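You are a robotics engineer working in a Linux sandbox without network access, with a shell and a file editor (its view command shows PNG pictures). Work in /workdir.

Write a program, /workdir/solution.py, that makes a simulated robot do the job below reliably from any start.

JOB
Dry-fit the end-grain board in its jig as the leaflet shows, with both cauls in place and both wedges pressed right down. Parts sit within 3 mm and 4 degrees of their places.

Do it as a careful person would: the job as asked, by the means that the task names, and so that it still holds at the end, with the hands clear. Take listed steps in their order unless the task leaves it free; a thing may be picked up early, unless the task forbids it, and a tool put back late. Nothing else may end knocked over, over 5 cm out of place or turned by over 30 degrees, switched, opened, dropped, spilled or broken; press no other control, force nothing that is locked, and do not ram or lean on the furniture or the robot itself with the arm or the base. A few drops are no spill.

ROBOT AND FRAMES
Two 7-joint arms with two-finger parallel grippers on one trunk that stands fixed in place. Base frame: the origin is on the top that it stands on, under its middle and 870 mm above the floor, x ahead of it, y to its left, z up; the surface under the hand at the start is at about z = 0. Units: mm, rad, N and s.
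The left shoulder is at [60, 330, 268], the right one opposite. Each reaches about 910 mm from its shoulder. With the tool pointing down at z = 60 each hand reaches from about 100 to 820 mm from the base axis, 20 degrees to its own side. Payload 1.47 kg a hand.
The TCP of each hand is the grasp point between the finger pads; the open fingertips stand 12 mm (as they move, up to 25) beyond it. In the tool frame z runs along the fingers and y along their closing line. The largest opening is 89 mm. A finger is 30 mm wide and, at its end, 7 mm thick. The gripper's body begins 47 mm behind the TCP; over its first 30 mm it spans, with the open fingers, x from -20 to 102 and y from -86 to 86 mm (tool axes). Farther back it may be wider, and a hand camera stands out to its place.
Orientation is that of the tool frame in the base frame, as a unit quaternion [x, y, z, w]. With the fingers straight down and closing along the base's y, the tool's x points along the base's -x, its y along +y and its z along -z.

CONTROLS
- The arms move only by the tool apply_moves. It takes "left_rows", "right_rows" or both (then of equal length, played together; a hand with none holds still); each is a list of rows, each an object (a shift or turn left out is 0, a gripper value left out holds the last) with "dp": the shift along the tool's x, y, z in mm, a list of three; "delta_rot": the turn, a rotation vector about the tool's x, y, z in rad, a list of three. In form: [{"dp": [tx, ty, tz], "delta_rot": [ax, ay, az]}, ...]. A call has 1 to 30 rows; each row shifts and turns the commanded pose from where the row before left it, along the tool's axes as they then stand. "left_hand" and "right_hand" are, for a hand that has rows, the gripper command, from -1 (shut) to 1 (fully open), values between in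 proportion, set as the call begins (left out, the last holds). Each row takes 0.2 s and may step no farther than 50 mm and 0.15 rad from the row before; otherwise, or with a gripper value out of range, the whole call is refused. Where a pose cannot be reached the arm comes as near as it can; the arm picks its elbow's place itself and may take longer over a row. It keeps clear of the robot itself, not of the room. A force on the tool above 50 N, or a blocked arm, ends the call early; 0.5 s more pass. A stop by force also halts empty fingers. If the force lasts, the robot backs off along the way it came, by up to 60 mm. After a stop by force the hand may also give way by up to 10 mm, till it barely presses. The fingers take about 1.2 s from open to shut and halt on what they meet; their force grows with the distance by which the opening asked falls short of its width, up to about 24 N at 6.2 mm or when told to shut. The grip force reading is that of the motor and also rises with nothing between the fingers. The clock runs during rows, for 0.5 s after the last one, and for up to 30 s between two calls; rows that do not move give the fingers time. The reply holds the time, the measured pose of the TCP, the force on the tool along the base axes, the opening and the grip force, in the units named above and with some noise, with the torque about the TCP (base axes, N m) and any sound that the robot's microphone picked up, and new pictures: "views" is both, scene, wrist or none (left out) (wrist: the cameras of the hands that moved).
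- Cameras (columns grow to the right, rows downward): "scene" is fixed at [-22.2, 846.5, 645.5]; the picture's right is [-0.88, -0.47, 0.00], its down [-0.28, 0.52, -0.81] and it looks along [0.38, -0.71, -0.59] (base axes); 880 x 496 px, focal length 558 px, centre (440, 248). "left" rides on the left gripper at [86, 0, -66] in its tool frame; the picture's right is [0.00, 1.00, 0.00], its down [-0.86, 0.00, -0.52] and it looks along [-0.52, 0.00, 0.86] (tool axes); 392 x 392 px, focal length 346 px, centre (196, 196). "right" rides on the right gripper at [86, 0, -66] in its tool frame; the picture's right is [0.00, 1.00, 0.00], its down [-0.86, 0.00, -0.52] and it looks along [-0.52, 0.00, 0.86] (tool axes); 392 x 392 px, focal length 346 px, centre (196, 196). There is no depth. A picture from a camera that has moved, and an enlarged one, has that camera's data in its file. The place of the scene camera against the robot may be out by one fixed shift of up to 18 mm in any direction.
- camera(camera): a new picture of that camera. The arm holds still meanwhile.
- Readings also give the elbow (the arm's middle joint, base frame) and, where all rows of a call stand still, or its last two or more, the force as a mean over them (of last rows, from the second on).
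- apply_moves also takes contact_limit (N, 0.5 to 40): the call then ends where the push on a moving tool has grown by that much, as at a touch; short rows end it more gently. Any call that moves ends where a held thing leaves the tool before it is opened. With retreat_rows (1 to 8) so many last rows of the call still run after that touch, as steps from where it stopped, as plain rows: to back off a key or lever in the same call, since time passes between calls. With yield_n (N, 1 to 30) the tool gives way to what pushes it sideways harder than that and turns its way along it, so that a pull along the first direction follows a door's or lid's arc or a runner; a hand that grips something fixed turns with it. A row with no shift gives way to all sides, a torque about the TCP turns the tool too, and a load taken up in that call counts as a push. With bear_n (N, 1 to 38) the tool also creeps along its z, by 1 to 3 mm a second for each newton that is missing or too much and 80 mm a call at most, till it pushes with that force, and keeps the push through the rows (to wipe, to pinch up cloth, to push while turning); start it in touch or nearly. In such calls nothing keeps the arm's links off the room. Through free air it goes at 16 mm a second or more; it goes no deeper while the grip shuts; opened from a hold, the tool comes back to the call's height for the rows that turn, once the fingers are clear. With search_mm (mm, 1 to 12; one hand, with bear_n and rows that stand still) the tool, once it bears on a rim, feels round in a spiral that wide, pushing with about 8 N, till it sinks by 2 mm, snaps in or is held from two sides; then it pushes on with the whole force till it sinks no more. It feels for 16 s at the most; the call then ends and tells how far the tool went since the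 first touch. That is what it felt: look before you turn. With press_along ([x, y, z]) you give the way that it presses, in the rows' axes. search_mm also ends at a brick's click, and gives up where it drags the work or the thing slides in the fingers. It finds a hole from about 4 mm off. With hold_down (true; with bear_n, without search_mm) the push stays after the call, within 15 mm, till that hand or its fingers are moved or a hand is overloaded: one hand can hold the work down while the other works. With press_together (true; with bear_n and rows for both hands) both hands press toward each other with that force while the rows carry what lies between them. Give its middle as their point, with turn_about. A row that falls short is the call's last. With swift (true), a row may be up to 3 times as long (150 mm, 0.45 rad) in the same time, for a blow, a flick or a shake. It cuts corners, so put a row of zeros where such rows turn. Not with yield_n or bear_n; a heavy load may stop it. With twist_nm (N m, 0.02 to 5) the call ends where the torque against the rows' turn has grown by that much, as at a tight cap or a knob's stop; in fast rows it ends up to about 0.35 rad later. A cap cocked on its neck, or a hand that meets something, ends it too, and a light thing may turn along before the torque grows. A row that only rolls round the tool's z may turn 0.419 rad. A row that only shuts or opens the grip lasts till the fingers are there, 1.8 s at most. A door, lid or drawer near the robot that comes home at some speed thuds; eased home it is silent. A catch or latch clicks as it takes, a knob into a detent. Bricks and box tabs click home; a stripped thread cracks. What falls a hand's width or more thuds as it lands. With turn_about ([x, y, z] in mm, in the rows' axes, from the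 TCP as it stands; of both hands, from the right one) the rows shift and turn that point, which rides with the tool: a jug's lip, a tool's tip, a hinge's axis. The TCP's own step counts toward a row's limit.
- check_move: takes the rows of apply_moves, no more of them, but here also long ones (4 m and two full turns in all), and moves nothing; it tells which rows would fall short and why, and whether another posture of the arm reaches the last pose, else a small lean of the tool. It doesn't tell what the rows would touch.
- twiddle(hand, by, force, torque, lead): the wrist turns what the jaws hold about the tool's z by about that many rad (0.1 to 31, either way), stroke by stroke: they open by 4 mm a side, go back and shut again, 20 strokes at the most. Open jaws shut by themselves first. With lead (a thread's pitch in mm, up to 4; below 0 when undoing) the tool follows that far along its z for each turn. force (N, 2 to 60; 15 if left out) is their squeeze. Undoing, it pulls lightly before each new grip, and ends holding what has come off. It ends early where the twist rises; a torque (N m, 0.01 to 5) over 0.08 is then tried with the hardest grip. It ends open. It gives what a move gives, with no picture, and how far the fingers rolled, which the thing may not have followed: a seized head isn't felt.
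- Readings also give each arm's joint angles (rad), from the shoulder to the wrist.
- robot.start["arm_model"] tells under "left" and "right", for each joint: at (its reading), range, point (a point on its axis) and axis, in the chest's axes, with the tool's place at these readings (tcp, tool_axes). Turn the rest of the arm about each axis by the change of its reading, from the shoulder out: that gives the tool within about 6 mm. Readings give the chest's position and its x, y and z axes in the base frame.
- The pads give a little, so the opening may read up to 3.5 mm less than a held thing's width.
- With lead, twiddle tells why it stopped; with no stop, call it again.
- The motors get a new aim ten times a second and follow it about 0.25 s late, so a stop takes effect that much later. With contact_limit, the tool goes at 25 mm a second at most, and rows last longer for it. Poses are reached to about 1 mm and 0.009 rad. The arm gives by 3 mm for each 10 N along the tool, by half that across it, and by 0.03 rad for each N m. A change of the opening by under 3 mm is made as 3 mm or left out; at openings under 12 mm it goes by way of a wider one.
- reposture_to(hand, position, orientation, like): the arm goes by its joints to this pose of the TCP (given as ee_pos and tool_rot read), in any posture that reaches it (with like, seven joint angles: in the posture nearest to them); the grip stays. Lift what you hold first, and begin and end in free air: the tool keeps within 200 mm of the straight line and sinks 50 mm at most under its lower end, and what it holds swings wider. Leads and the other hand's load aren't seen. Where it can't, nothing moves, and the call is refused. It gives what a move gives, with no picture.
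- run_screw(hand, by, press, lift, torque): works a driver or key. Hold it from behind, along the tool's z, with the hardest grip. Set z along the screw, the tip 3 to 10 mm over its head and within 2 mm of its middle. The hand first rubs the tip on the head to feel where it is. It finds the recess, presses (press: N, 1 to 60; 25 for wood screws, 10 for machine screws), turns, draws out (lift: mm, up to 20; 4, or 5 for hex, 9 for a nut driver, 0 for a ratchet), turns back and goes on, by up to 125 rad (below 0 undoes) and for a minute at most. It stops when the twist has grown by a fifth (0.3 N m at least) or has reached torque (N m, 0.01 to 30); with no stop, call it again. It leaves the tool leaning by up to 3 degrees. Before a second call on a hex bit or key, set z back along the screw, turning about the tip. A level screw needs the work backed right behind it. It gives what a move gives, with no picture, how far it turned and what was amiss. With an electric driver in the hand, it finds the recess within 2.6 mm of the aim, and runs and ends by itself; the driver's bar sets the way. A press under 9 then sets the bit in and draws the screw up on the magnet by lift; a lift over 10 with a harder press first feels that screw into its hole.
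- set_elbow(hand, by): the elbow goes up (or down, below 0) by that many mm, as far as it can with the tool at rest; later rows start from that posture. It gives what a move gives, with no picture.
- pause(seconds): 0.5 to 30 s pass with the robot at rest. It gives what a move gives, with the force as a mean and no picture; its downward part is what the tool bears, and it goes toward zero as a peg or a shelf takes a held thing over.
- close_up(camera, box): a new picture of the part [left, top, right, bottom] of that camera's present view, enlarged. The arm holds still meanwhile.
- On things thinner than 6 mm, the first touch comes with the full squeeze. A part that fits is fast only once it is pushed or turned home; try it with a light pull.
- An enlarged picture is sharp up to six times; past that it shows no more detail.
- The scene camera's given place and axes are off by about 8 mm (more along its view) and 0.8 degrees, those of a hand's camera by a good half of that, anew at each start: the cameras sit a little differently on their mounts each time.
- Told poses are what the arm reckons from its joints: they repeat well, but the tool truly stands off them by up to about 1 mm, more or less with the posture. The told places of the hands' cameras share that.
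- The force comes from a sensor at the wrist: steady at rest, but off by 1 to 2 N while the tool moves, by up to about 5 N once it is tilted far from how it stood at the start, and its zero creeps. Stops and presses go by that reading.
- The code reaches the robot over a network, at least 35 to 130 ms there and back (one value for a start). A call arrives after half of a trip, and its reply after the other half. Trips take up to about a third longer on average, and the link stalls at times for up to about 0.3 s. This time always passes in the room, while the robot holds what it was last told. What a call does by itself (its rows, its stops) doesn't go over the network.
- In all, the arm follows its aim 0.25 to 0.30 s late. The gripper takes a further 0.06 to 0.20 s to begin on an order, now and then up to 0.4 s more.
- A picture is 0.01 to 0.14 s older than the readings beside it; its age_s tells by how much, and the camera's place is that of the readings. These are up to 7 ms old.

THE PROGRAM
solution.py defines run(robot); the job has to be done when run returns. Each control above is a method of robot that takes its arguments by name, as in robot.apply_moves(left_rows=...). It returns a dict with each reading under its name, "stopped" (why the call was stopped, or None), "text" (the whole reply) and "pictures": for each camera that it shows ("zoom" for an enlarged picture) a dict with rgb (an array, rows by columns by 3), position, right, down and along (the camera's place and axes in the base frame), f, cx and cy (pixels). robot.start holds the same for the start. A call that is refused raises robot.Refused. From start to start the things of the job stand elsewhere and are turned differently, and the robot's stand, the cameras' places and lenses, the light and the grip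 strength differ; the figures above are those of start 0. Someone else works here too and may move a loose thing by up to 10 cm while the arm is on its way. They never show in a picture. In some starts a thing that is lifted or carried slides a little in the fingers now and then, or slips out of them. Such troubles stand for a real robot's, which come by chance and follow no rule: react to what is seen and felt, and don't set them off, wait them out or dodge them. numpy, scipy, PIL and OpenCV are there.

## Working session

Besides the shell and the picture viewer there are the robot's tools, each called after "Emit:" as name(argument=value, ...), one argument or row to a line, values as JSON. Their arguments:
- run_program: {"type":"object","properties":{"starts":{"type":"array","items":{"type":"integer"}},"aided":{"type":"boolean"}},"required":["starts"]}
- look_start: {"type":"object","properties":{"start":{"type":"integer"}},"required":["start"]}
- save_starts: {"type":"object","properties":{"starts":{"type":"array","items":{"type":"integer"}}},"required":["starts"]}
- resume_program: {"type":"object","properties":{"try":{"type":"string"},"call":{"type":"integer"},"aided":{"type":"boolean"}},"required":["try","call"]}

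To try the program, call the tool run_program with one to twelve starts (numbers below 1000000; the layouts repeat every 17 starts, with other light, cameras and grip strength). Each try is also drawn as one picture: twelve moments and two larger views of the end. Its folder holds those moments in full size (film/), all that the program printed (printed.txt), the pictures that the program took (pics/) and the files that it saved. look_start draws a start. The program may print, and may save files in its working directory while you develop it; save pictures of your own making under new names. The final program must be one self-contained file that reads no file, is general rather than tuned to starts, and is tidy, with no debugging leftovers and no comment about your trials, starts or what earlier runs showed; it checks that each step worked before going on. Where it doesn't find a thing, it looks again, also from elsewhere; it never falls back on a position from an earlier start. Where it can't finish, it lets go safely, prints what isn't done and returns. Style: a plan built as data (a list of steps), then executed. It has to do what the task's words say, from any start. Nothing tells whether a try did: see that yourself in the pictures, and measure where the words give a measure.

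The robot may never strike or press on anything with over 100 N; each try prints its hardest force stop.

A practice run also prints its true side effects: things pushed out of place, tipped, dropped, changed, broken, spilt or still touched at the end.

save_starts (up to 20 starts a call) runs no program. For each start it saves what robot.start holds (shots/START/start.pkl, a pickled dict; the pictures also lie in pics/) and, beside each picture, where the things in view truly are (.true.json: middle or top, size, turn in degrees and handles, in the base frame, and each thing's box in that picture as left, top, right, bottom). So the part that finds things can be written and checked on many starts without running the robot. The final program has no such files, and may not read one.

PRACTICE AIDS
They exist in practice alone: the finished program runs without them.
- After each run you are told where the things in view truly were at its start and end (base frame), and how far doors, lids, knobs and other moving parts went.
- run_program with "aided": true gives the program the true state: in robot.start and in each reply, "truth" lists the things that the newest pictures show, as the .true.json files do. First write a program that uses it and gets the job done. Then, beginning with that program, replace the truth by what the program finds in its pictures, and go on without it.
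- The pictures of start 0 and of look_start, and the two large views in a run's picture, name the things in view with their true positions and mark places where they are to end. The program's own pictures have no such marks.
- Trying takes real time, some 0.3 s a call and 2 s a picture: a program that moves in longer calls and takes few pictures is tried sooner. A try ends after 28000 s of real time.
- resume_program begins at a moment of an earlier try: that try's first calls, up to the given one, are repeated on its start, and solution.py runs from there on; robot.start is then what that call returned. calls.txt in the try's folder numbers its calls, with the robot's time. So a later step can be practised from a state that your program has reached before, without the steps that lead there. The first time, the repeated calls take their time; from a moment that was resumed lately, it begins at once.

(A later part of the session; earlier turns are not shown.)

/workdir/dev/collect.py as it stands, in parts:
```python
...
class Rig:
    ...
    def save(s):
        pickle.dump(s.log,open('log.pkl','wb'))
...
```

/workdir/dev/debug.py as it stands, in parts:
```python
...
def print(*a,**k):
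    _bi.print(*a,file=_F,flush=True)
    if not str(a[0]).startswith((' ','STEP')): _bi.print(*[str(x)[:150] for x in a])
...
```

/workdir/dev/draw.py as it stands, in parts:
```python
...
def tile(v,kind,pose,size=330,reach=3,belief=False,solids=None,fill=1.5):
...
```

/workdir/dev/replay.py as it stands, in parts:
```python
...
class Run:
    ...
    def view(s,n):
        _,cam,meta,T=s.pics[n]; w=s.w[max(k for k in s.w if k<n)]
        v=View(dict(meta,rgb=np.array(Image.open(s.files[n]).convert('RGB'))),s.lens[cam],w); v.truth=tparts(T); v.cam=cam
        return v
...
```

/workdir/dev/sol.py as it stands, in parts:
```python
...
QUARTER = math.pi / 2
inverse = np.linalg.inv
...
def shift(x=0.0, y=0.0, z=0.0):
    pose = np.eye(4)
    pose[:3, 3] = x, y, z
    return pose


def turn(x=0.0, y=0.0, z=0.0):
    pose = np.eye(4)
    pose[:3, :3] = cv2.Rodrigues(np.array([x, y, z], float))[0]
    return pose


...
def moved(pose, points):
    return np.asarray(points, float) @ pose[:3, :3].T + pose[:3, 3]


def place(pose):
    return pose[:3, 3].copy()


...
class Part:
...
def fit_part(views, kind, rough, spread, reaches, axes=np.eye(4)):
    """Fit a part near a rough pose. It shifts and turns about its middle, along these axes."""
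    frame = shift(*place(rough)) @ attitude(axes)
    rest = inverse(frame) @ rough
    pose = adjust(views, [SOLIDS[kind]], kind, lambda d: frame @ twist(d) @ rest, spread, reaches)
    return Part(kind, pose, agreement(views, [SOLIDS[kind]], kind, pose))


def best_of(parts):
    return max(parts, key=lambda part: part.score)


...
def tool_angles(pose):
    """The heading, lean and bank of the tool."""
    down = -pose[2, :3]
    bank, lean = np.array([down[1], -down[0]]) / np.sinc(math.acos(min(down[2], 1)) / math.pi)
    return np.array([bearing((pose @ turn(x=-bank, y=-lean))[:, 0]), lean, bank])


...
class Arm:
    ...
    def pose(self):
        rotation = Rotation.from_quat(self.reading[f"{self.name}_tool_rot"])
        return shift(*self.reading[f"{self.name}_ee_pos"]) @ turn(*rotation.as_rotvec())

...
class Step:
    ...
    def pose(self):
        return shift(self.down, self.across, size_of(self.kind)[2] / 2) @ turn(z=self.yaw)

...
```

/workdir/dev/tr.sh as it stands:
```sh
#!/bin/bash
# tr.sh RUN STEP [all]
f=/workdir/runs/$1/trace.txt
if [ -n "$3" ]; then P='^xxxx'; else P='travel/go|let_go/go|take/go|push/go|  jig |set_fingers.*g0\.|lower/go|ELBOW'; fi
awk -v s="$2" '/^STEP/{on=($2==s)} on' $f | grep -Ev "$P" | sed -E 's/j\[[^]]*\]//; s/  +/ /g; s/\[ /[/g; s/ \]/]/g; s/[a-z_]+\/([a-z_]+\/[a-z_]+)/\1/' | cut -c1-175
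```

```bash
cd /workdir && dev/tr.sh 014_start1 9 all | sed -n '17,34p'; for s in 5 2 6 7 8 9; do dev/tr.sh 014_start$s 9 | tail -2; done; dev/tr.sh 014_start8 11 | head -30;  dev/tr.sh 014_start8 11 | tail -12
```

```text
 .300 t491 travel/go l n14 [327.8 -212.6 67.2] F[-0.3 -0.8 0.8] w88.0 g0.0 
 .301 t492 push/set_fingers l n1 [327.7 -212.6 67.3] F[-0.3 -0.9 0.7] w88.0 g0.0 
 .302 t493 push/feel l n4 [326.9 -213. 53.6] F[-0.1 -1.1 0.8] w88.0 g0.0 
 .303 t496 push/feel l n12 [326.9 -187.1 54.3] F[-0.3 -5. -0.1] w87.6 g0.1 
 .304 t498 push/go l n2 [326.8 -188.2 52.9] F[-0.1 -1.6 0.3] w88.0 g0.0 
 .306 t499 travel/go l n2 [327. -188.3 90.4] F[-0.1 -1.6 0.5] w88.0 g0.0 
 .307 t500 travel/go l n3 [327.1 -154.8 118.3] F[0.2 -1. 0.5] w88.0 g0.1 
 @308 inspect: waln [326.9 -157. 34.] y179.0 t0 s0.98 | true [327.0, -156.0, 34.0] y179.0 t0 err [-0.1 -1. -0.]
 jig [417.5 7.4 20.]
 .310 t502 travel/go l n4 [325.9 -195. 67.3] F[-0.4 -1.3 0.8] w87.6 g0.0 
 .311 t503 push/set_fingers l n1 [326. -194.9 67.6] F[-0.4 -1.3 0.9] w88.0 g0.1 
 .312 t504 push/feel l n4 [327.3 -195.7 53.1] F[0.1 -1.1 0.7] w88.0 g0.0 
 .313 t507 push/feel l n8 [326.2 -186.9 54.7] F[0.5 -6.4 -0.2] w88.0 g0.0 
 .314 t508 push/go l n2 [326.2 -187.3 53.6] F[-0.1 -1.7 0.8] w88.0 g0.0 
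 .316 t509 travel/go l n2 [326.7 -186.5 89.9] F[-0.1 -1. 0.7] w88.0 g0.0 
 .317 t510 travel/go l n3 [326.7 -153.7 118.] F[-0.1 -0.9 0.5] w88.0 g0.1 
 @318 inspect: waln [326.4 -156.8 34.] y-178.4 t0 s0.94 | true [327.0, -156.0, 34.0] y-178.0 t0 err [-0.6 -0.8 -0.]
 jig [417.3 7.4 20.]
 .303 t456 push/feel l n11 [327.2 -186.4 53.8] F[-0.2 -3.7 -0.9] w87.7 g0.0 
 @308 inspect: waln [326.8 -155.6 34.] y-179.6 t0 s0.98 | true [327.0, -155.0, 34.0] y0.0 t0 err [-0.2 -0.6 -0.]
 .291 t463 push/feel l n11 [325.9 -136.2 53.8] F[1. -3.7 -1.2] w88.0 g0.0 
 @296 inspect: waln [326.5 -104.1 34.2] y-0.5 t0 s0.96 | true [327.0, -104.0, 34.0] y180.0 t0 err [-0.5 -0.1 0.2]
 .291 t452 push/feel l n11 [327.7 -136.6 53.6] F[0.4 -2.2 -0.1] w87.6 g0.1 
 @296 inspect: waln [326.6 -104.2 34.] y-179.9 t0 s0.96 | true [327.0, -104.0, 34.0] y0.0 t0 err [-0.4 -0.2 0.]
 .304 t459 push/feel l n9 [326.4 -86.4 53.8] F[0.6 -3.8 -1.] w88.0 g0.1 
 @309 inspect: waln [326.3 -54. 34.] y-0.0 t0 s0.96 | true [327.0, -54.0, 34.0] y0.0 t0 err [-0.7 0. 0.]
 .399 t609 push/feel l n12 [326.4 -236.4 54.3] F[-0.4 -3.2 0.] w87.6 g0.1 
 @404 inspect: waln [327.2 -203.8 34.] y180.0 t0 s0.96 | true [327.0, -204.0, 34.0] y-180.0 t0 err [0.2 0.2 0.]
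 .386 t612 push/feel l n11 [328.4 -36.4 53.8] F[-0.1 -3.1 0.] w88.3 g0.2 
 @391 inspect: waln [327.7 -3.4 33.9] y-179.9 t0 s0.96 | true [327.0, -4.0, 34.0] y0.0 t0 err [0.7 0.6 -0.1]
STEP 11 walnut call 430 t651
 plan cpu 0.6 None
 plan cpu 0.7 None
 plan cpu 0.0 right waln [220.7 -546.8 63.5] y-45.6 t90 s1.00 grip [-62.7 0. -0.] w28/48 pick [-120. 0. 0.1] put [220.2 -524.6 63.] [-60. -0. 0.]
 @445 take: waln [219.2 -546.8 63.] y146.8 t90 s0.99 | true [220.0, -547.0, 63.0] y-118.0 t90 err [-0.8 0.2 0.]
 .448 t673 take/feel r n8 [218.7 -547.7 126.1] F[0.1 -0.2 -0.5] w47.6 g0.1 
 .449 t674 take/set_fingers r n1 [218.7 -547.7 126.2] F[0. -0.1 0.] w28.0 g28.2 
 .450 t677 carry/go r n11 [220.3 -525.7 188.9] F[0.3 0. -1.1] w28.0 g27.8 
 @451 look_in_hand: waln [219.3 -524.3 125.] y-75.6 t90 s1.00 | true [220.0, -525.0, 126.0] y152.0 t90 err [-0.7 0.7 -1.]
 .453 t683 lower/feel r n27 [221.6 -527.2 126.1] F[0.1 -0.3 -0.1] w28.0 g27.9 row 20 (right hand): TOUCH 
 plan cpu 0.7 None
 plan cpu 0.1 right waln [220.6 -525.1 62.2] y-154.4 t90 s1.00 grip [-12.1 0. -19.2] w36/56 pick [-150. 60.3 -0.] put [202.2 -494.6 23.] [-90. -29.8 0.]
 @467 take: waln [220.6 -526.2 63.2] y166.9 t90 s0.99 | true [222.0, -526.0, 63.0] y-139.0 t90 err [-1.4 -0.2 0.2]
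 .471 t704 take/feel r n7 [236.9 -516.6 75.] F[0.6 0.5 -0.5] w56.0 g0.0 
 .472 t705 take/set_fingers r n1 [237. -516.5 75.1] F[0.5 0.8 -0.3] w36.0 g27.7 
 .473 t710 carry/go r n18 [201.7 -506.3 125.8] F[-0.6 0.6 -1.1] w36.0 g27.8 
 @475 look_in_hand: waln [201.6 -494.7 108.9] y89.9 t180 s0.78 | true [201.0, -494.0, 108.0] y-90.0 t180 err [0.6 -0.7 0.9]
 .478 t714 lower/feel r n2 [201.6 -506.1 116.3] F[-0.1 0.3 -0.9] w36.0 g27.8 
 .479 t719 lower/feel r n30 [202. -505.5 41.6] F[0. 0.1 -0.3] w36.0 g28.2 row 19 (right hand): TOUCH 
 .483 check right hand would fall short: row 2, 3, 5, 6, 7, 8 (row 2: the arm would meet the robot's body; short by 37.0 mm and 0.0 rad; another posture of the ar
 .484 check right hand would fall short: row 5, 6, 8, 9, 10 (row 5: the arm would meet the robot's body; short by 37.0 mm and 0.0 rad; another posture of the arm 
 .485 check right hand would fall short: row 2, 3, 5, 6, 7 (row 2: the arm would meet the robot's body; short by 37.0 mm and 0.0 rad; another posture of the arm r
 .486 check right hand would fall short: row 5, 6, 8, 9, 10, 11 (row 5: the arm would meet the robot's body; short by 37.0 mm and 0.0 rad; another posture of the 
 .487 check right hand would fall short: row 5, 6, 7 (row 5: the arm would meet the robot's body; short by 55.0 mm and 0.0 rad; another posture of the arm reaches
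 .488 check right hand would fall short: row 9, 10, 11 (row 9: the arm would meet the robot's body; short by 55.0 mm and 0.0 rad; another posture of the arm reach
 plan cpu 1.6 None
 .502 check right hand would fall short: row 3, 4 (row 3: the arm would meet the robot's body; short by 46.0 mm and 0.0 rad; another posture of the arm reaches th
 .503 check right hand would fall short: row 3, 4 (row 3: the arm would meet the robot's body; short by 46.0 mm and 0.0 rad; another posture of the arm reaches th
 plan cpu 0.0 right waln [202.5 -494.2 24.2] y90.1 t0 s1.00 grip [-7.2 0. 21.3] w36/56 pick [-89.9 -17.1 0.1] put [216.1 -518.5 23.] [-90. -17.2 -0.]
 @507 take: waln [201.9 -494.6 24.2] y89.9 t0 s0.96 | true [202.0, -494.0, 23.0] y-90.0 t180 err [-0.1 -0.6 1.2]
 @660 take: waln [215.6 -518.3 24.2] y-89.7 t0 s0.96 | true [215.0, -517.0, 23.0] y-90.0 t180 err [0.6 -1.3 1.2]
 .663 t906 take/feel r n8 [215. -518.2 51.5] F[-0.2 0.3 -0.4] w56.0 g0.0 
 .664 t907 take/set_fingers r n1 [215. -518.3 51.5] F[-0.3 -0.1 -0.2] w36.0 g28.2 
 .665 t910 carry/go r n15 [259.5 -324.1 113.7] F[-0.3 0.4 -1.2] w36.0 g27.5 
 TEXT ["right hand out of reach, approached as far as the arm can: row 9 (row 9: the arm would meet the robot's body; short by 33.0 mm and 0.0 rad)"]
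 .666 t913 carry/go r n7 [233.4 -140.9 112.4] F[0.1 0.1 -1.] w36.0 g27.9 
 @667 look_in_hand: waln [233.7 -141.1 84.9] y-90.2 t0 s0.99 | true [233.0, -141.0, 84.0] y-90.0 t179 err [0.7 -0.1 0.9]
 .669 t917 lower/feel r n18 [233.9 -140.7 62.7] F[0. 0. -0.7] w36.0 g28.0 row 15 (right hand): TOUCH 
 .670 t920 put_block/feel r n11 [233.6 -131.8 63.3] F[-0.7 -2.6 -0.3] w36.0 g27.9 
 .678 t931 push/feel r n4 [197.3 -132.4 53.6] F[0.1 0.3 -0.3] w87.6 g0.0 
 .679 t934 push/feel r n12 [222.3 -132.6 53.4] F[-6.1 1.7 1.] w88.0 g0.3 
 @685 inspect: waln [254.8 -132.4 34.1] y-90.1 t0 s0.94 | true [255.0, -132.0, 34.0] y-90.0 t180 err [-0.2 -0.4 0.1]
```

```bash
cd /workdir && cat dev/t2.py | head -30; cat dev/draw.py | head -30; grep -h "look_in_hand: wedg" -A4 runs/014_*/trace.txt | grep -E "look_in|lower/feel|put_wedge/feel" | sed -E 's/j\[[^]]*\]//; s/  +/ /g; s/\| true.*//; s/[a-z_]+\/([a-z_]+\/[a-z_]+)/\1/; s/ w[0-9.]+ g[0-9.]+//; s/\(right hand\)//' | awk '/look_in/{printf "\n"} {printf "%s", $0}' | cut -c1-260 | head -40
```

```text
from replay import *
from draw import tile
ims=[]
for d,ns in (('runs/009_start5',(50,177)),('runs/009_start1',(210,270,295)),('runs/009_start0',(208,))):
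    r=Run(d)
    for n in ns:
        v=r.view(n); p=min(v.truth,key=lambda p:norm(place(p.pose)[:2]-place(v.tool)[:2]))
        ims.append(np.vstack([tile(v,p.kind,p.pose,300),tile(v,p.kind,p.pose,300,belief=True)]))
cv2.imwrite('pics/m.png',np.hstack(ims))
from sol import *
def tile(v,kind,pose,size=330,reach=3,belief=False,solids=None,fill=1.5):
    solids=solids or [SOLIDS[kind]]
    q=v.project(np.concatenate(solids),pose).clip(0,392); c=(q.min(0)+q.max(0))/2; S=size/(np.ptp(q,axis=0).max()*fill+1)
    M=np.array([[S,0,size/2-S*c[0]],[0,S,size/2-S*c[1]]])
    src=(255*(v.rgb[...,::-1]/255)**.7).astype(np.uint8) if not belief else cv2.cvtColor((v.belief[kind]*255).astype(np.uint8),cv2.COLOR_GRAY2BGR)
    im=cv2.warpAffine(src,M,(size,size),flags=cv2.INTER_CUBIC)
    T=lambda p:((p-c)*S+size/2)
    for s in solids: cv2.polylines(im,[cv2.convexHull((T(v.project(s,pose))*16).astype(np.int32))],True,(255,255,0),1,cv2.LINE_AA,4)
    m=find_marks(v,solids,pose,kind,reach)
    for p,w in zip(m.pixels,m.weights): cv2.circle(im,tuple(T(p).round().astype(int)),2,(0,int(255*w),int(255*(1-w))),-1)
    return im

 @438 look_in_hand: wedg [ 326.6 -148.8 87.6] y180.0 t3 s0.97  .440 t692 lower/feel r n10 [ 325.6 -147.2 90.7] F[ 0.5 -0.3 -0.1]  .441 t696 put_wedge/feel r n16 [ 325.8 -146.2 75.7] F[ 2. -4. 1.7] 
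 @463 look_in_hand: wedg [209.3 -29.9 99.1] y89.7 t1 s0.90  .465 t738 lower/feel r n12 [210. -31.3 93.2] F[ 1.2 -0.3 -0.1]  .466 t742 put_wedge/feel r n16 [211.5 -29.9 78.8] F[ 4. -0.4 1.1] 
 @491 look_in_hand: wedg [324.7 -99.9 114.5] y179.8 t3 s0.92  .493 t738 lower/feel r n15 [325.3 -98.5 93.4] F[0.2 0.6 3.2]  .494 t740 put_wedge/feel r n16 [325.7 -98. 92.4] F[0.3 3.1 0. ] row 6 : TOUCH 
 @516 look_in_hand: wedg [209.2 19.5 115.4] y90.0 t0 s0.91  .518 t778 lower/feel r n16 [211.2 17.8 92.6] F[0.5 0.9 0.7]  .519 t782 put_wedge/feel r n16 [212.1 17.6 77. ] F[0.1 0.9 2.5] 
 @438 look_in_hand: wedg [324.7 -48.6 88.3] y179.7 t2 s0.86  .440 t657 lower/feel r n10 [325.4 -48.8 93.8] F[-0.6 -0.2 2.8]  .441 t658 put_wedge/feel r n16 [325.4 -48. 92.9] F[-0.2 0.7 -0.1] row 5 : TOUCH 
 @463 look_in_hand: wedg [209.9 70. 115.2] y90.0 t1 s0.94  .465 t695 lower/feel r n16 [210.9 67.9 92.3] F[-0.4 0.1 -0.1]  .466 t698 put_wedge/feel r n15 [211.9 69.9 77.4] F[-0.4 0.7 0.5] 
 @437 look_in_hand: wedg [ 326.7 -149. 91.7] y179.5 t2 s0.92  .439 t664 lower/feel r n11 [ 326. -148.8 93.8] F[-0.4 0.1 2.4]  .440 t666 put_wedge/feel r n16 [ 326.5 -147.4 91.7] F[0.5 1.6 0.5] row 7 : TOUCH 
 @482 look_in_hand: wedg [ 380.3 -270.2 123.3] y-30.0 t12 s0.99  .484 t725 lower/feel r n2 [ 368. -292. 124.7] F[-0.5 0.7 0. ]  .485 t730 lower/feel r n30 [ 368.6 -291.1 46.8] F[-0.2 0.8 0.5] row 22 : TOUCH 
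 @519 look_in_hand: wedg [ 353.8 -435.3 100.9] y-30.1 t90 s0.99  .521 t778 lower/feel r n1 [ 353.3 -435. 118.1] F[-0.3 0.4 -0.2]  .522 t783 lower/feel r n30 [ 353.6 -435.6 39.5] F[-0.3 0.5 0.5] row 21 : TOUCH 
 @543 look_in_hand: wedg [ 374.2 -274.9 125.7] y-29.9 t0 s0.43 
 @543 look_in_hand: wedg [ 376.6 -270.9 125.8] y-29.9 t12 s0.57 
 @543 look_in_hand: wedg [ 372.6 -277.7 127.8] y-29.9 t12 s0.49 
 @543 look_in_hand: wedg [ 377.3 -269.6 125.1] y-29.8 t14 s0.98  .545 t814 lower/feel r n2 [ 362.1 -295.5 126.3] F[-0.6 0.7 -0.1]  .546 t819 lower/feel r n30 [ 362.5 -296.1 48.3] F[-0.8 0.5 1.2] row 24 : TOUCH 
 @582 look_in_hand: wedg [ 385.2 -270.2 102.2] y-90.0 t90 s0.99  .584 t873 lower/feel r n1 [ 386. -272.2 117. ] F[-0.2 0.4 -0.2]  .585 t878 lower/feel r n30 [ 386.3 -271.5 38.4] F[-0.4 0.5 0.5] row 23 : TOUCH 
 @607 look_in_hand: wedg [ 374.5 -438.6 123.3] y-180.0 t2 s1.00  .609 t911 lower/feel r n3 [ 374.5 -415.4 112.6] F[0.2 0.2 0.6]  .610 t915 lower/feel r n30 [ 374.8 -415.8 37.6] F[0.3 0.6 1.5] row 19 : TOUCH 
 @626 look_in_hand: wedg [207.2 -29.9 114.8] y90.1 t2 s0.99  .628 t946 lower/feel r n15 [210.9 -30.5 92.2] F[-0.4 -0.1 0.4] row 15 : TOUCH  .629 t947 put_wedge/feel r n16 [210.9 -30.8 91.8] F[-0.3 -0.4 -0.3] row 3 : TOUCH 
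 @457 look_in_hand: wedg [ 324.8 -100.7 136.6] y179.9 t2 s0.94  .459 t743 lower/feel r n20 [327.1 -99.9 92.7] F[1.4 0.5 1.1]  .460 t747 put_wedge/feel r n16 [327.3 -97.8 78. ] F[4.4 1.7 0.9] 
 @485 look_in_hand: wedg [209.6 17.7 141.6] y89.7 t7 s0.77  .487 t797 lower/feel r n21 [221.4 18.2 83.5] F[ 0.1 0.2 -0.7]  .488 t800 put_wedge/feel r n16 [222.1 18.6 77.8] F[-0.1 -0.1 0. ] row 9 : TOUCH 
 @415 look_in_hand: wedg [ 326.2 -148.3 87.5] y179.7 t0 s0.87  .417 t646 lower/feel r n10 [ 325.5 -148. 93.7] F[ 0.4 -0.1 0.3]  .418 t650 put_wedge/feel r n16 [ 325.9 -147. 78.1] F[ 2.7 -0.3 0.7] 
 @440 look_in_hand: wedg [208.6 -32.7 100.3] y90.1 t2 s0.93  .442 t688 lower/feel r n13 [209.4 -31.2 93.4] F[ 1.5 -0.2 0.6]  .443 t692 put_wedge/feel r n16 [211.1 -31.1 78.4] F[1.7 2.1 1.7] 
 @440 look_in_hand: wedg [ 325.6 -198.8 93.2] y179.9 t1 s0.87  .442 t665 lower/feel r n11 [ 326.6 -198.8 93.3] F[0.7 0. 0.5]  .443 t668 put_wedge/feel r n16 [ 326.6 -196.7 77.5] F[ 3. -1.1 1. ] 
 @466 look_in_hand: wedg [209.1 -82. 100.2] y89.5 t1 s0.93  .468 t709 lower/feel r n13 [211.5 -83. 90.3] F[0.1 0. 0. ]  .469 t713 put_wedge/feel r n16 [212.4 -83.1 74.8] F[-4.8 -0.2 2.1] 
 @430 look_in_hand: wedg [ 326.7 -149.7 109.1] y179.7 t2 s0.91  .432 t668 lower/feel r n14 [ 327.9 -148.2 93.3] F[-0.3 0.1 -0.1]  .433 t672 put_wedge/feel r n16 [ 327.2 -147. 77.7] F[ 0.1 0.1 -0.4] 
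 @456 look_in_hand: wedg [212.9 -31.8 110.3] y89.6 t0 s0.89  .458 t714 lower/feel r n14 [210.6 -32.6 93.9] F[ 0.1 0. -0.6]  .459 t718 put_wedge/feel r n16 [212. -32.5 78.2] F[ 0.3 0.1 -0.7] 
 @478 look_in_hand: wedg [329.5 -98. 88.1] y179.3 t1 s0.90  .480 t684 lower/feel r n10 [326.6 -98. 92.6] F[ 1.3 0.2 -1.1]  .481 t688 put_wedge/feel r n16 [326.6 -96.7 76.8] F[ 1.3 0.2 -1. ] 
 @503 look_in_hand: wedg [210.8 19. 101.7] y89.4 t4 s0.79  .505 t724 lower/feel r n13 [210.9 20.1 92.6] F[1.4 0. 1.3]  .506 t728 put_wedge/feel r n16 [212.3 20.9 76.5] F[ 1.2 3.3 -0.1] 
 @768 look_in_hand: wedg [ 327.6 -252.2 96.6] y179.4 t1 s0.75  .770 t1051 lower/feel r n12 [ 325.1 -250.5 96.3] F[0.3 2.1 0.7] row 9 : TOUCH 
 @772 look_in_hand: wedg [ 324.7 -251.6 95.8] y179.5 t3 s0.81  .774 t1056 lower/feel r n12 [ 326.3 -249.7 96. ] F[-0.2 1.7 -0.1] row 9 : TOUCH 
 @777 look_in_hand: wedg [ 288.5 -505.3 96.1] y90.3 t2 s0.82  .780 t1066 lower/feel r n28 [ 291. -506.4 64.9] F[0. 0.3 0.3] row 15 : TOUCH 
 @807 look_in_hand: wedg [ 323.6 -251.2 91.7] y179.6 t2 s0.92  .809 t1105 lower/feel r n11 [ 329.2 -250. 99. ] F[-0.1 0.8 0.5] row 11 : TOUCH  .810 t1107 put_wedge/feel r n16 [ 329.4 -249.5 98.7] F[-0.4 1.4 -0.2] row 3 : TOUCH 
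 @881 look_in_hand: wedg [ 324.8 -250.8 95. ] y179.9 t2 s0.49 
 @881 look_in_hand: wedg [ 329.6 -251. 100.5] y179.8 t9 s0.44 
 @881 look_in_hand: wedg [ 318.7 -250.3 89.8] y-179.8 t21 s0.96  .883 t1199 lower/feel r n10 [ 324.7 -251.1 105.8] F[-0.6 -0.1 -0.5]  .884 t1203 put_wedge/feel r n16 [ 325. -249. 89.4] F[-0.4 0.8 0. ] row 16 : TOUCH 
 @907 look_in_hand: wedg [ 208.9 -132.3 104.2] y90.2 t1 s0.87  .909 t1243 lower/feel r n13 [ 209.7 -134.8 91.5] F[0.4 2.6 0. ]  .910 t1247 put_wedge/feel r n16 [ 211.8 -134.4 76.1] F[1. 3.1 1.1] 
 @527 look_in_hand: wedg [325.5 -49.6 103. ] y179.7 t3 s0.85  .529 t822 lower/feel r n13 [329.3 -48.6 98. ] F[-0.8 2.6 0.8]  .530 t825 put_wedge/feel r n16 [329.6 -46.9 83.9] F[1.1 4.4 2.5] 
 @552 look_in_hand: wedg [210.8 69.8 107.2] y89.5 t1 s0.96  .554 t866 lower/feel r n14 [212. 69.3 93.3] F[-0.7 -0.6 0.3]  .555 t870 put_wedge/feel r n16 [211.7 70.6 77.3] F[-0.5 -0.7 0.4] 
```

```bash
cd /workdir && export OMP_NUM_THREADS=1 OPENBLAS_NUM_THREADS=1 && cat > dev/t5.py <<'P'
from replay import *
from draw import tile
ims=[]
for d,ns in (('runs/014_start8',(768,772,807)),('runs/014_start16',(485,)),('runs/014_start9',(527,)),('runs/014_start15',(437,))):
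    r=Run(d)
    for n in ns:
        v=r.view(n); z=38 if n==807 else 32
        c=[Part('wedge',v.tool@shift(z=z)@turn(x=math.pi)@turn(z=a)) for a in (0,math.pi)]
        p=min(c,key=lambda p:p.pose[0,1]+p.pose[1,1])
        ims.append(np.vstack([tile(v,p.kind,p.pose,250,fill=1.7),tile(v,p.kind,p.pose,250,belief=True,fill=1.7)]))
cv2.imwrite('/tmp/m3.png',np.hstack(ims))
P
python3 dev/t5.py; dev/tr.sh 014_start16 16 | head -16; dev/tr.sh 014_start15 16 | grep -E "plan|take:|scan|^ wedg|Look|inspect|take/set|settle_wedge/feel"
```

```text
STEP 16 wedge call 473 t769
 plan cpu 0.0 right wedg [219.2 -278.2 32.] y-176.5 t0 s0.88 grip [-0. -6.6 28.2] w54/74 pick [-86.5 17.2 -0.] put [212.5 18. 43.1] [179.7 17.2 -0.]
 @477 take: wedg [219.6 -278.6 32.] y-176.2 t0 s0.75 | true [219.0, -278.0, 32.0] y-86.0 t0 err [0.6 -0.6 0.]
 .480 t778 take/feel r n7 [218.9 -272. 60.2] F[0.2 0.1 -0.9] w74.4 g0.0 
 .481 t780 take/set_fingers r n1 [218.9 -272. 60.3] F[0.2 -0.2 -0.7] w53.9 g24.8 
 .482 t783 carry/go r n9 [219.2 -229.2 164.6] F[-0.1 -0.2 -1.2] w53.9 g24.9 
 .483 t790 carry/go r n30 [217.4 18. 165.8] F[0.2 0.3 -0.5] w53.9 g24.7 
 @485 look_in_hand: wedg [209.6 17.7 141.6] y89.7 t7 s0.77 | true [211.0, 19.0, 137.0] y180.0 t0 err [-1.4 -1.3 4.6]
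 .487 t797 lower/feel r n21 [221.4 18.2 83.5] F[0.1 0.2 -0.7] w53.9 g24.8 
 .488 t800 put_wedge/feel r n16 [222.1 18.6 77.8] F[-0.1 -0.1 0.] w53.9 g24.3 row 9 (right hand): TOUCH 
 @494 inspect: wedg [209.9 17.6 47.1] y89.6 t0 s0.84 | true [211.0, 18.0, 43.0] y180.0 t0 err [-1.1 -0.4 4.1]
 .496 t810 settle_wedge/set_fingers r n1 [211.8 16.5 106.9] F[-0.1 0.3 -0.3] w0.0 g19.3 
 .497 t814 settle_wedge/feel r n19 [211.6 17. 90.4] F[0.3 0.3 0.3] w0.0 g19.6 row 17 (right hand): TOUCH 
 .498 t818 do_step/settle_wedge r n15 [212.1 18.6 90.3] F[-5.8 -14.1 35.4] w0.0 g18.8 
 .499 t819 settle_wedge/go r n2 [211.2 15.8 91.6] F[0.3 0.5 -0.3] w0.0 g19.3 
 .500 t820 settle_wedge/go r n2 [211.3 17.1 107.4] F[0.2 0.1 -0.4] w0.0 g19.3 
 @464 scan [336.3 -374.4 20.] 290 cpu 2.6
 wedg [334.3 -374.3 18.1] y-90.2 t74 s0.96 | true [327.0, -148.0, 43.0] y-90.0 t0 err [7.3 -226.3 -24.9]
 plan cpu 0.4 None
 plan cpu 0.0 right wedg [334.3 -374.3 18.1] y-90.2 t74 s0.96 grip [0. -17.3 11.] w54/74 pick [-0.2 -13.6 0.] put [377.6 -275.1 32.] [60. 60.2 -0.]
 @476 take: wedg [334.9 -374. 18.6] y-90.2 t74 s0.98 | true [327.0, -148.0, 43.0] y-90.0 t0 err [7.9 -226. -24.4]
 .480 t719 take/set_fingers r n1 [341.5 -374.4 37.8] F[-0.1 0.2 0.3] w54.0 g27.1 
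 plan cpu 0.0 right wedg [377.8 -274.4 30.9] y-30.1 t0 s1.00 grip [0. 0. 32.] w20/40 pick [-30.1 0.1 0.1] put [211.5 -29.5 43.1] [89.8 0. -0.]
 @491 take: wedg [379.1 -272.7 30.9] y-33.4 t0 s0.34 | true [327.0, -148.0, 43.0] y-90.0 t0 err [52.1 -124.7 -12.1]
Looking again: the wedge is not where it was seen
 @501 scan [377.8 -274.6 117.6] 290 cpu 2.9
 wedg [384. -263.2 14.8] y-30.1 t85 s0.99 | true [327.0, -148.0, 43.0] y-90.0 t0 err [57. -115.2 -28.2]
 plan cpu 0.7 None
 plan cpu 0.7 None
 plan cpu 0.7 None
 plan cpu 0.6 None
 plan cpu 0.0 right wedg [384. -263.2 14.8] y-30.1 t85 s0.99 grip [0. -21.4 0.] w46/66 pick [-30.1 0.9 5.3] put [353.9 -435.3 19.] [-30. 0. -0.]
 @513 take: wedg [384.5 -262.9 15.4] y-30.3 t84 s0.99 | true [327.0, -148.0, 43.0] y-90.0 t0 err [57.5 -114.9 -27.6]
 .517 t773 take/set_fingers r n1 [383.4 -265.6 36.6] F[-0.5 0.5 0.4] w45.9 g27.0 
 plan cpu 0.6 None
 plan cpu 0.1 right wedg [354.6 -435.6 17.9] y-30.1 t90 s1.00 grip [0. -21.3 11.] w54/74 pick [59.8 -29.5 -0.3] put [373.9 -275.3 32.] [60. 60.2 -0.]
 @537 take: wedg [353.9 -433.3 15.8] y-29.8 t84 s0.95 | true [327.0, -148.0, 43.0] y-90.0 t0 err [26.9 -285.3 -27.2]
 .541 t808 take/set_fingers r n1 [358.3 -426.1 38.] F[-0.3 0.2 0.7] w54.0 g27.8 
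 plan cpu 0.0 right wedg [374. -275.5 30.6] y-30.1 t0 s1.00 grip [0. 0. 32.] w20/40 pick [-30.1 -0. 0.] put [211.6 -29.5 43.1] [89.8 0. -0.]
 @553 take: wedg [375.3 -273.6 30.6] y-34.1 t0 s0.34 | true [327.0, -148.0, 43.0] y-90.0 t0 err [48.3 -125.6 -12.4]
Looking again: the wedge is not where it was seen
 @563 scan [374.2 -275. 117.9] 290 cpu 3.9
 wedg [380.7 -263.9 14.9] y-30.4 t84 s0.99 | true [327.0, -148.0, 43.0] y-90.0 t0 err [53.7 -115.9 -28.1]
 plan cpu 0.7 None
 plan cpu 0.8 None
 plan cpu 0.7 None
 plan cpu 0.7 None
 plan cpu 0.0 right wedg [380.7 -263.9 14.9] y-30.4 t84 s0.99 grip [0. -20.2 -0.] w54/74 pick [59.6 6.5 -1.1] put [386.1 -271.3 19.] [-0. 0. 0.]
 @576 take: wedg [380.9 -263.1 15.2] y-30.3 t83 s0.99 | true [327.0, -148.0, 43.0] y-90.0 t0 err [53.9 -115.1 -27.8]
 .580 t868 take/set_fingers r n1 [379.5 -265. 35.2] F[-0.1 0.6 0.3] w54.0 g27.2 
 plan cpu 1.0 None
 plan cpu 0.2 right wedg [386.3 -271.2 18.3] y-89.9 t90 s1.00 grip [0. -21.3 4.] w54/74 pick [0. -30. -0.2] put [375.3 -437.3 32.] [-90. 60.2 -0.]
 @600 take: wedg [385.6 -270.6 16.4] y-90.6 t85 s0.89 | true [327.0, -148.0, 43.0] y-90.0 t0 err [58.6 -122.6 -26.6]
 .604 t902 take/set_fingers r n1 [387.8 -271.4 37.6] F[-0.1 0.1 0.4] w54.0 g28.2 
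 plan cpu 0.0 right wedg [375.4 -438.1 33.6] y-179.9 t0 s1.00 grip [-0. 0. 29.2] w54/74 pick [-89.9 0.2 -0.2] put [210.9 -29.5 43.1] [179.8 -0. -0.]
 @618 take: wedg [375.1 -437.4 33.6] y179.7 t0 s0.76 | true [327.0, -148.0, 43.0] y-90.0 t0 err [48.1 -289.4 -9.4]
 .622 t931 take/set_fingers r n1 [374.8 -437.2 62.4] F[-0.1 0.4 0.3] w54.0 g27.1 
 @634 inspect: wedg [203.6 -30.9 55.8] y90.0 t0 s0.55 | true [327.0, -148.0, 43.0] y-90.0 t0 err [-123.4 117.1 12.8]
Looking again: the wedge has missed its slot
 @643 scan [208.3 -30.6 147.] 290 cpu 2.8
 wedg [210. -32.7 43.] y89.6 t0 s0.79 | true [327.0, -148.0, 43.0] y-90.0 t0 err [-117. 115.3 0.]
 @646 inspect: wedg [210.7 -32.4 43.6] y90.0 t0 s0.96 | true [327.0, -148.0, 43.0] y-90.0 t0 err [-116.3 115.6 0.6]
 .649 t972 settle_wedge/feel r n16 [211.3 -29.6 90.5] F[-0.2 0.2 0.8] w0.0 g22.1 row 15 (right hand): TOUCH 
 .653 t981 settle_wedge/feel r n15 [210.4 -30.3 90.5] F[-0.1 0.6 0.9] w0.0 g22.3 row 14 (right hand): TOUCH 
```

View /tmp/m3.png

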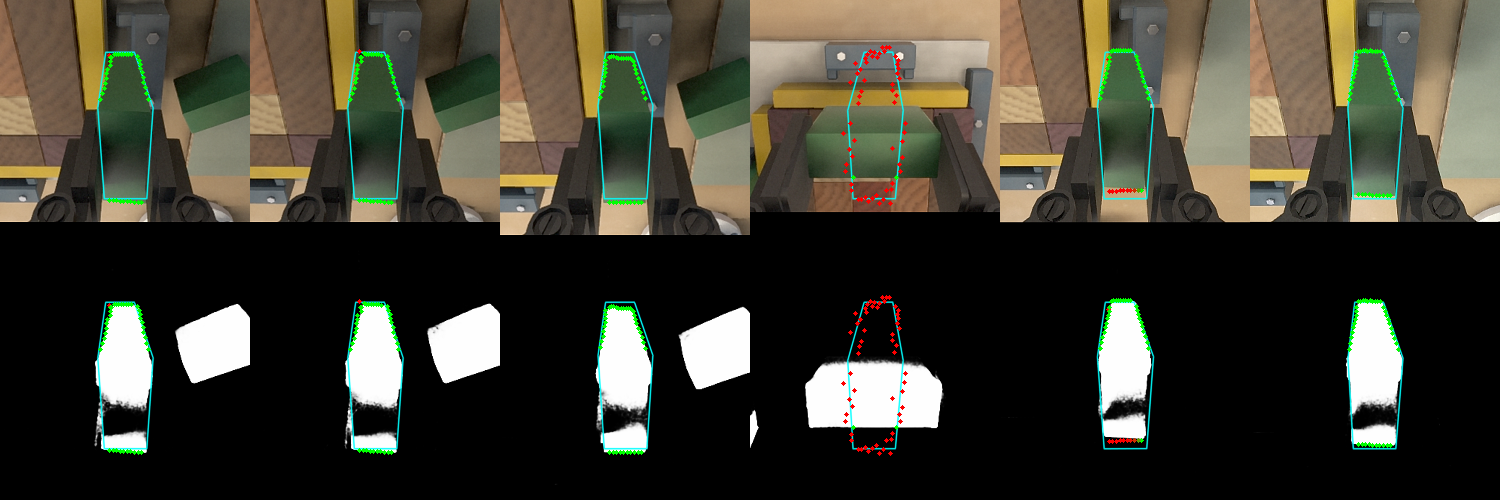

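```bash
cd /workdir && export OMP_NUM_THREADS=1 OPENBLAS_NUM_THREADS=1 && awk '/\.480 /,/@491/' runs/014_start15/trace.txt | cut -c1-200; cat > dev/t5.py <<'P'
from replay import *
r=Run('runs/014_start15'); ims=[]
for n in (476,482,491,543,607):
    v=r.view(n); print(n,np.degrees(tool_angles(v.tool))); ims.append(v.rgb.astype(np.uint8))
Image.fromarray(np.hstack(ims)).resize((1500,300)).save('/tmp/m4.png')
P
python3 dev/t5.py
```

```text
   .480 t719 fetch/take/set_fingers r n1 [ 341.5 -374.4   37.8] F[-0.1  0.2  0.3] w54.0 g27.1 j[-0.1 -0.  -0.   2.7 -0.1  0.7 -0.1]  
   .481 t723 put_aside/carry/go r n16 [ 370.  -290.1  134.6] F[-0.4  0.9  0. ] w54.0 g27.4 j[ 0.7 -1.  -1.4  3.   0.2  0.4 -1.8]  
  @482 look_in_hand: wedg [ 380.3 -270.2  123.3] y-30.0 t12 s0.99 | true [327.0, -148.0, 43.0] y-90.0 t0 err [  53.3 -122.2   80.3]
  jig [417.8  59.9  20.1]
   .483 t724 put_aside/lower/go r n3 [ 367.5 -291.   134.7] F[-0.3  0.8 -0.1] w54.0 g28.1 j[ 0.6 -0.9 -1.1  3.   0.1  0.4 -1.6]  
   .484 t725 put_aside/lower/feel r n2 [ 368.  -292.   124.7] F[-0.5  0.7  0. ] w54.0 g27.2 j[ 0.6 -0.9 -1.2  3.   0.1  0.4 -1.6]  
   .485 t730 put_aside/lower/feel r n30 [ 368.6 -291.1   46.8] F[-0.2  0.8  0.5] w54.0 g27.3 j[ 1.1 -0.8 -1.7  3.   0.2  0.1 -1.8] row 22 (right hand): TOUCH 
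   .486 t731 put_aside/let_go/set_fingers r n1 [ 368.6 -291.1   46.7] F[-0.5  0.8  0.2] w78.1 g0.0 j[ 1.1 -0.8 -1.7  3.   0.2  0.1 -1.8]  
   .487 t733 put_aside/let_go/go r n4 [ 369.  -291.2   70.4] F[-0.3  0.8  0.2] w78.1 g0.1 j[ 0.9 -0.8 -1.5  3.   0.2  0.2 -1.8]  
  plan cpu 0.0 right wedg [ 377.8 -274.4   30.9] y-30.1 t0 s1.00 grip [ 0.  0. 32.] w20/40 pick [-30.1   0.1   0.1] put [211.5 -29.5  43.1] [89.8  0.  -0. ]
   .489 t734 take/travel/go r n3 [ 368.4 -291.4  121.8] F[-0.4  0.7  0.1] w78.1 g0.1 j[ 0.7 -0.8 -1.2  3.   0.1  0.4 -1.6]  
   .490 t738 take/travel/go r n15 [ 377.8 -274.6  117.6] F[-0.3  0.4 -0.1] w88.8 g0.0 j[-0.2 -0.3  0.4  2.7  0.2  0.8  0.5]  
  @491 take: wedg [ 379.1 -272.7   30.9] y-33.4 t0 s0.34 | true [327.0, -148.0, 43.0] y-90.0 t0 err [  52.1 -124.7  -12.1]
476 [ -0.22 -13.56   0.33]
482 [59.95 59.99  0.03]
491 [-29.75  -0.13  -0.06]
543 [59.93 59.98  0.09]
607 [-90.02  59.75  -0.1 ]
```

View /tmp/m4.png

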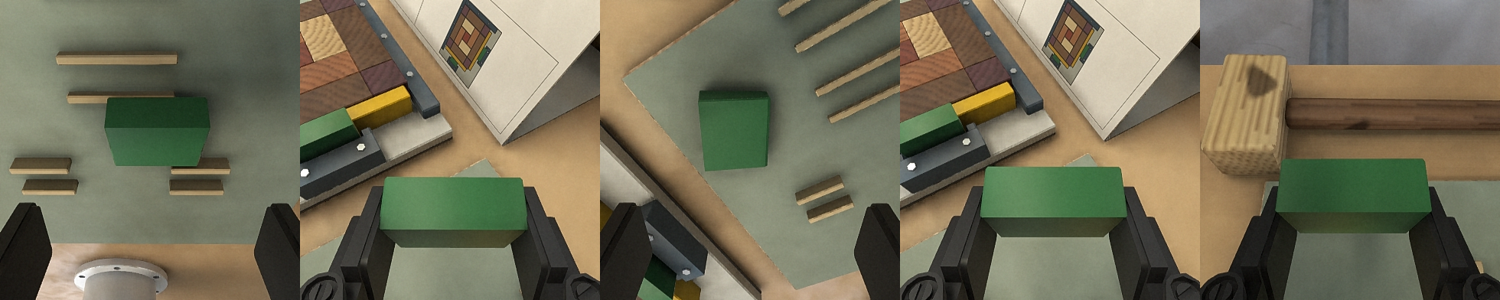

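```bash
cd /workdir && export OMP_NUM_THREADS=1 OPENBLAS_NUM_THREADS=1 && cat > dev/t5.py <<'P'
from replay import *
from draw import tile
r=Run('runs/014_start15'); ims=[]
for n,g in ((482,(0,-17.3,11)),(543,(0,-21.3,11)),(607,(0,-21.3,4))):
    v=r.view(n); h=tool_angles(v.tool)[0]
    P=turn(z=h-QUARTER); P=shift(*place(v.tool)-moved(P,g))@P
    col=[tile(v,'wedge',P,260)]
    for flip in (0,1):
        Q=P@(turn(x=0.056)@turn(z=math.pi)@turn(x=-0.056) if flip else np.eye(4))
        for sp in ((5,.5,5,.01,.01,.01),(5,.5,5,.01,.12,.01)):
            f=best_of(fit_part([v],'wedge',v.tool@shift(z=s)@inverse(v.tool)@Q,sp,(10,7,5,3,2),v.tool) for s in (0,9))
            print(n,flip,sp[4],round(f.score,2),place(inverse(v.tool)@f.pose)-place(inverse(v.tool)@P),'up',np.degrees(np.arcsin(f.pose[:3,2]@P[:3,1])).round(1))
        col.append(tile(v,'wedge',f.pose,260))
    ims.append(np.hstack(col))
cv2.imwrite('/tmp/m5.png',np.vstack([i[40:220] for i in ims]))
P
python3 dev/t5.py
```

```text
482 0 0.01 0.62 [ 0.22 -0.11  0.2 ] up -0.0
482 0 0.12 0.96 [-0.06  0.02  6.36] up -11.3
482 1 0.01 0.98 [ 1.99 -0.09  0.92] up -6.4
482 1 0.12 0.99 [ 1.2  -0.14  1.37] up -5.1
543 0 0.01 0.68 [ 0.49 -0.18  0.92] up -0.2
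543 0 0.12 0.95 [ 2.23 -0.17  5.82] up -14.2
543 1 0.01 0.96 [ 1.51 -0.26  2.8 ] up -6.7
543 1 0.12 0.98 [ 2.01 -0.31  2.25] up -7.4
607 0 0.01 0.92 [ 0.32 -0.25  1.47] up -0.4
607 0 0.12 0.99 [ 0.97 -0.39  0.73] up -1.6
607 1 0.01 0.65 [ 1.56 -0.38  2.46] up -6.6
607 1 0.12 0.99 [ 0.38 -0.37 -2.  ] up 6.0
```

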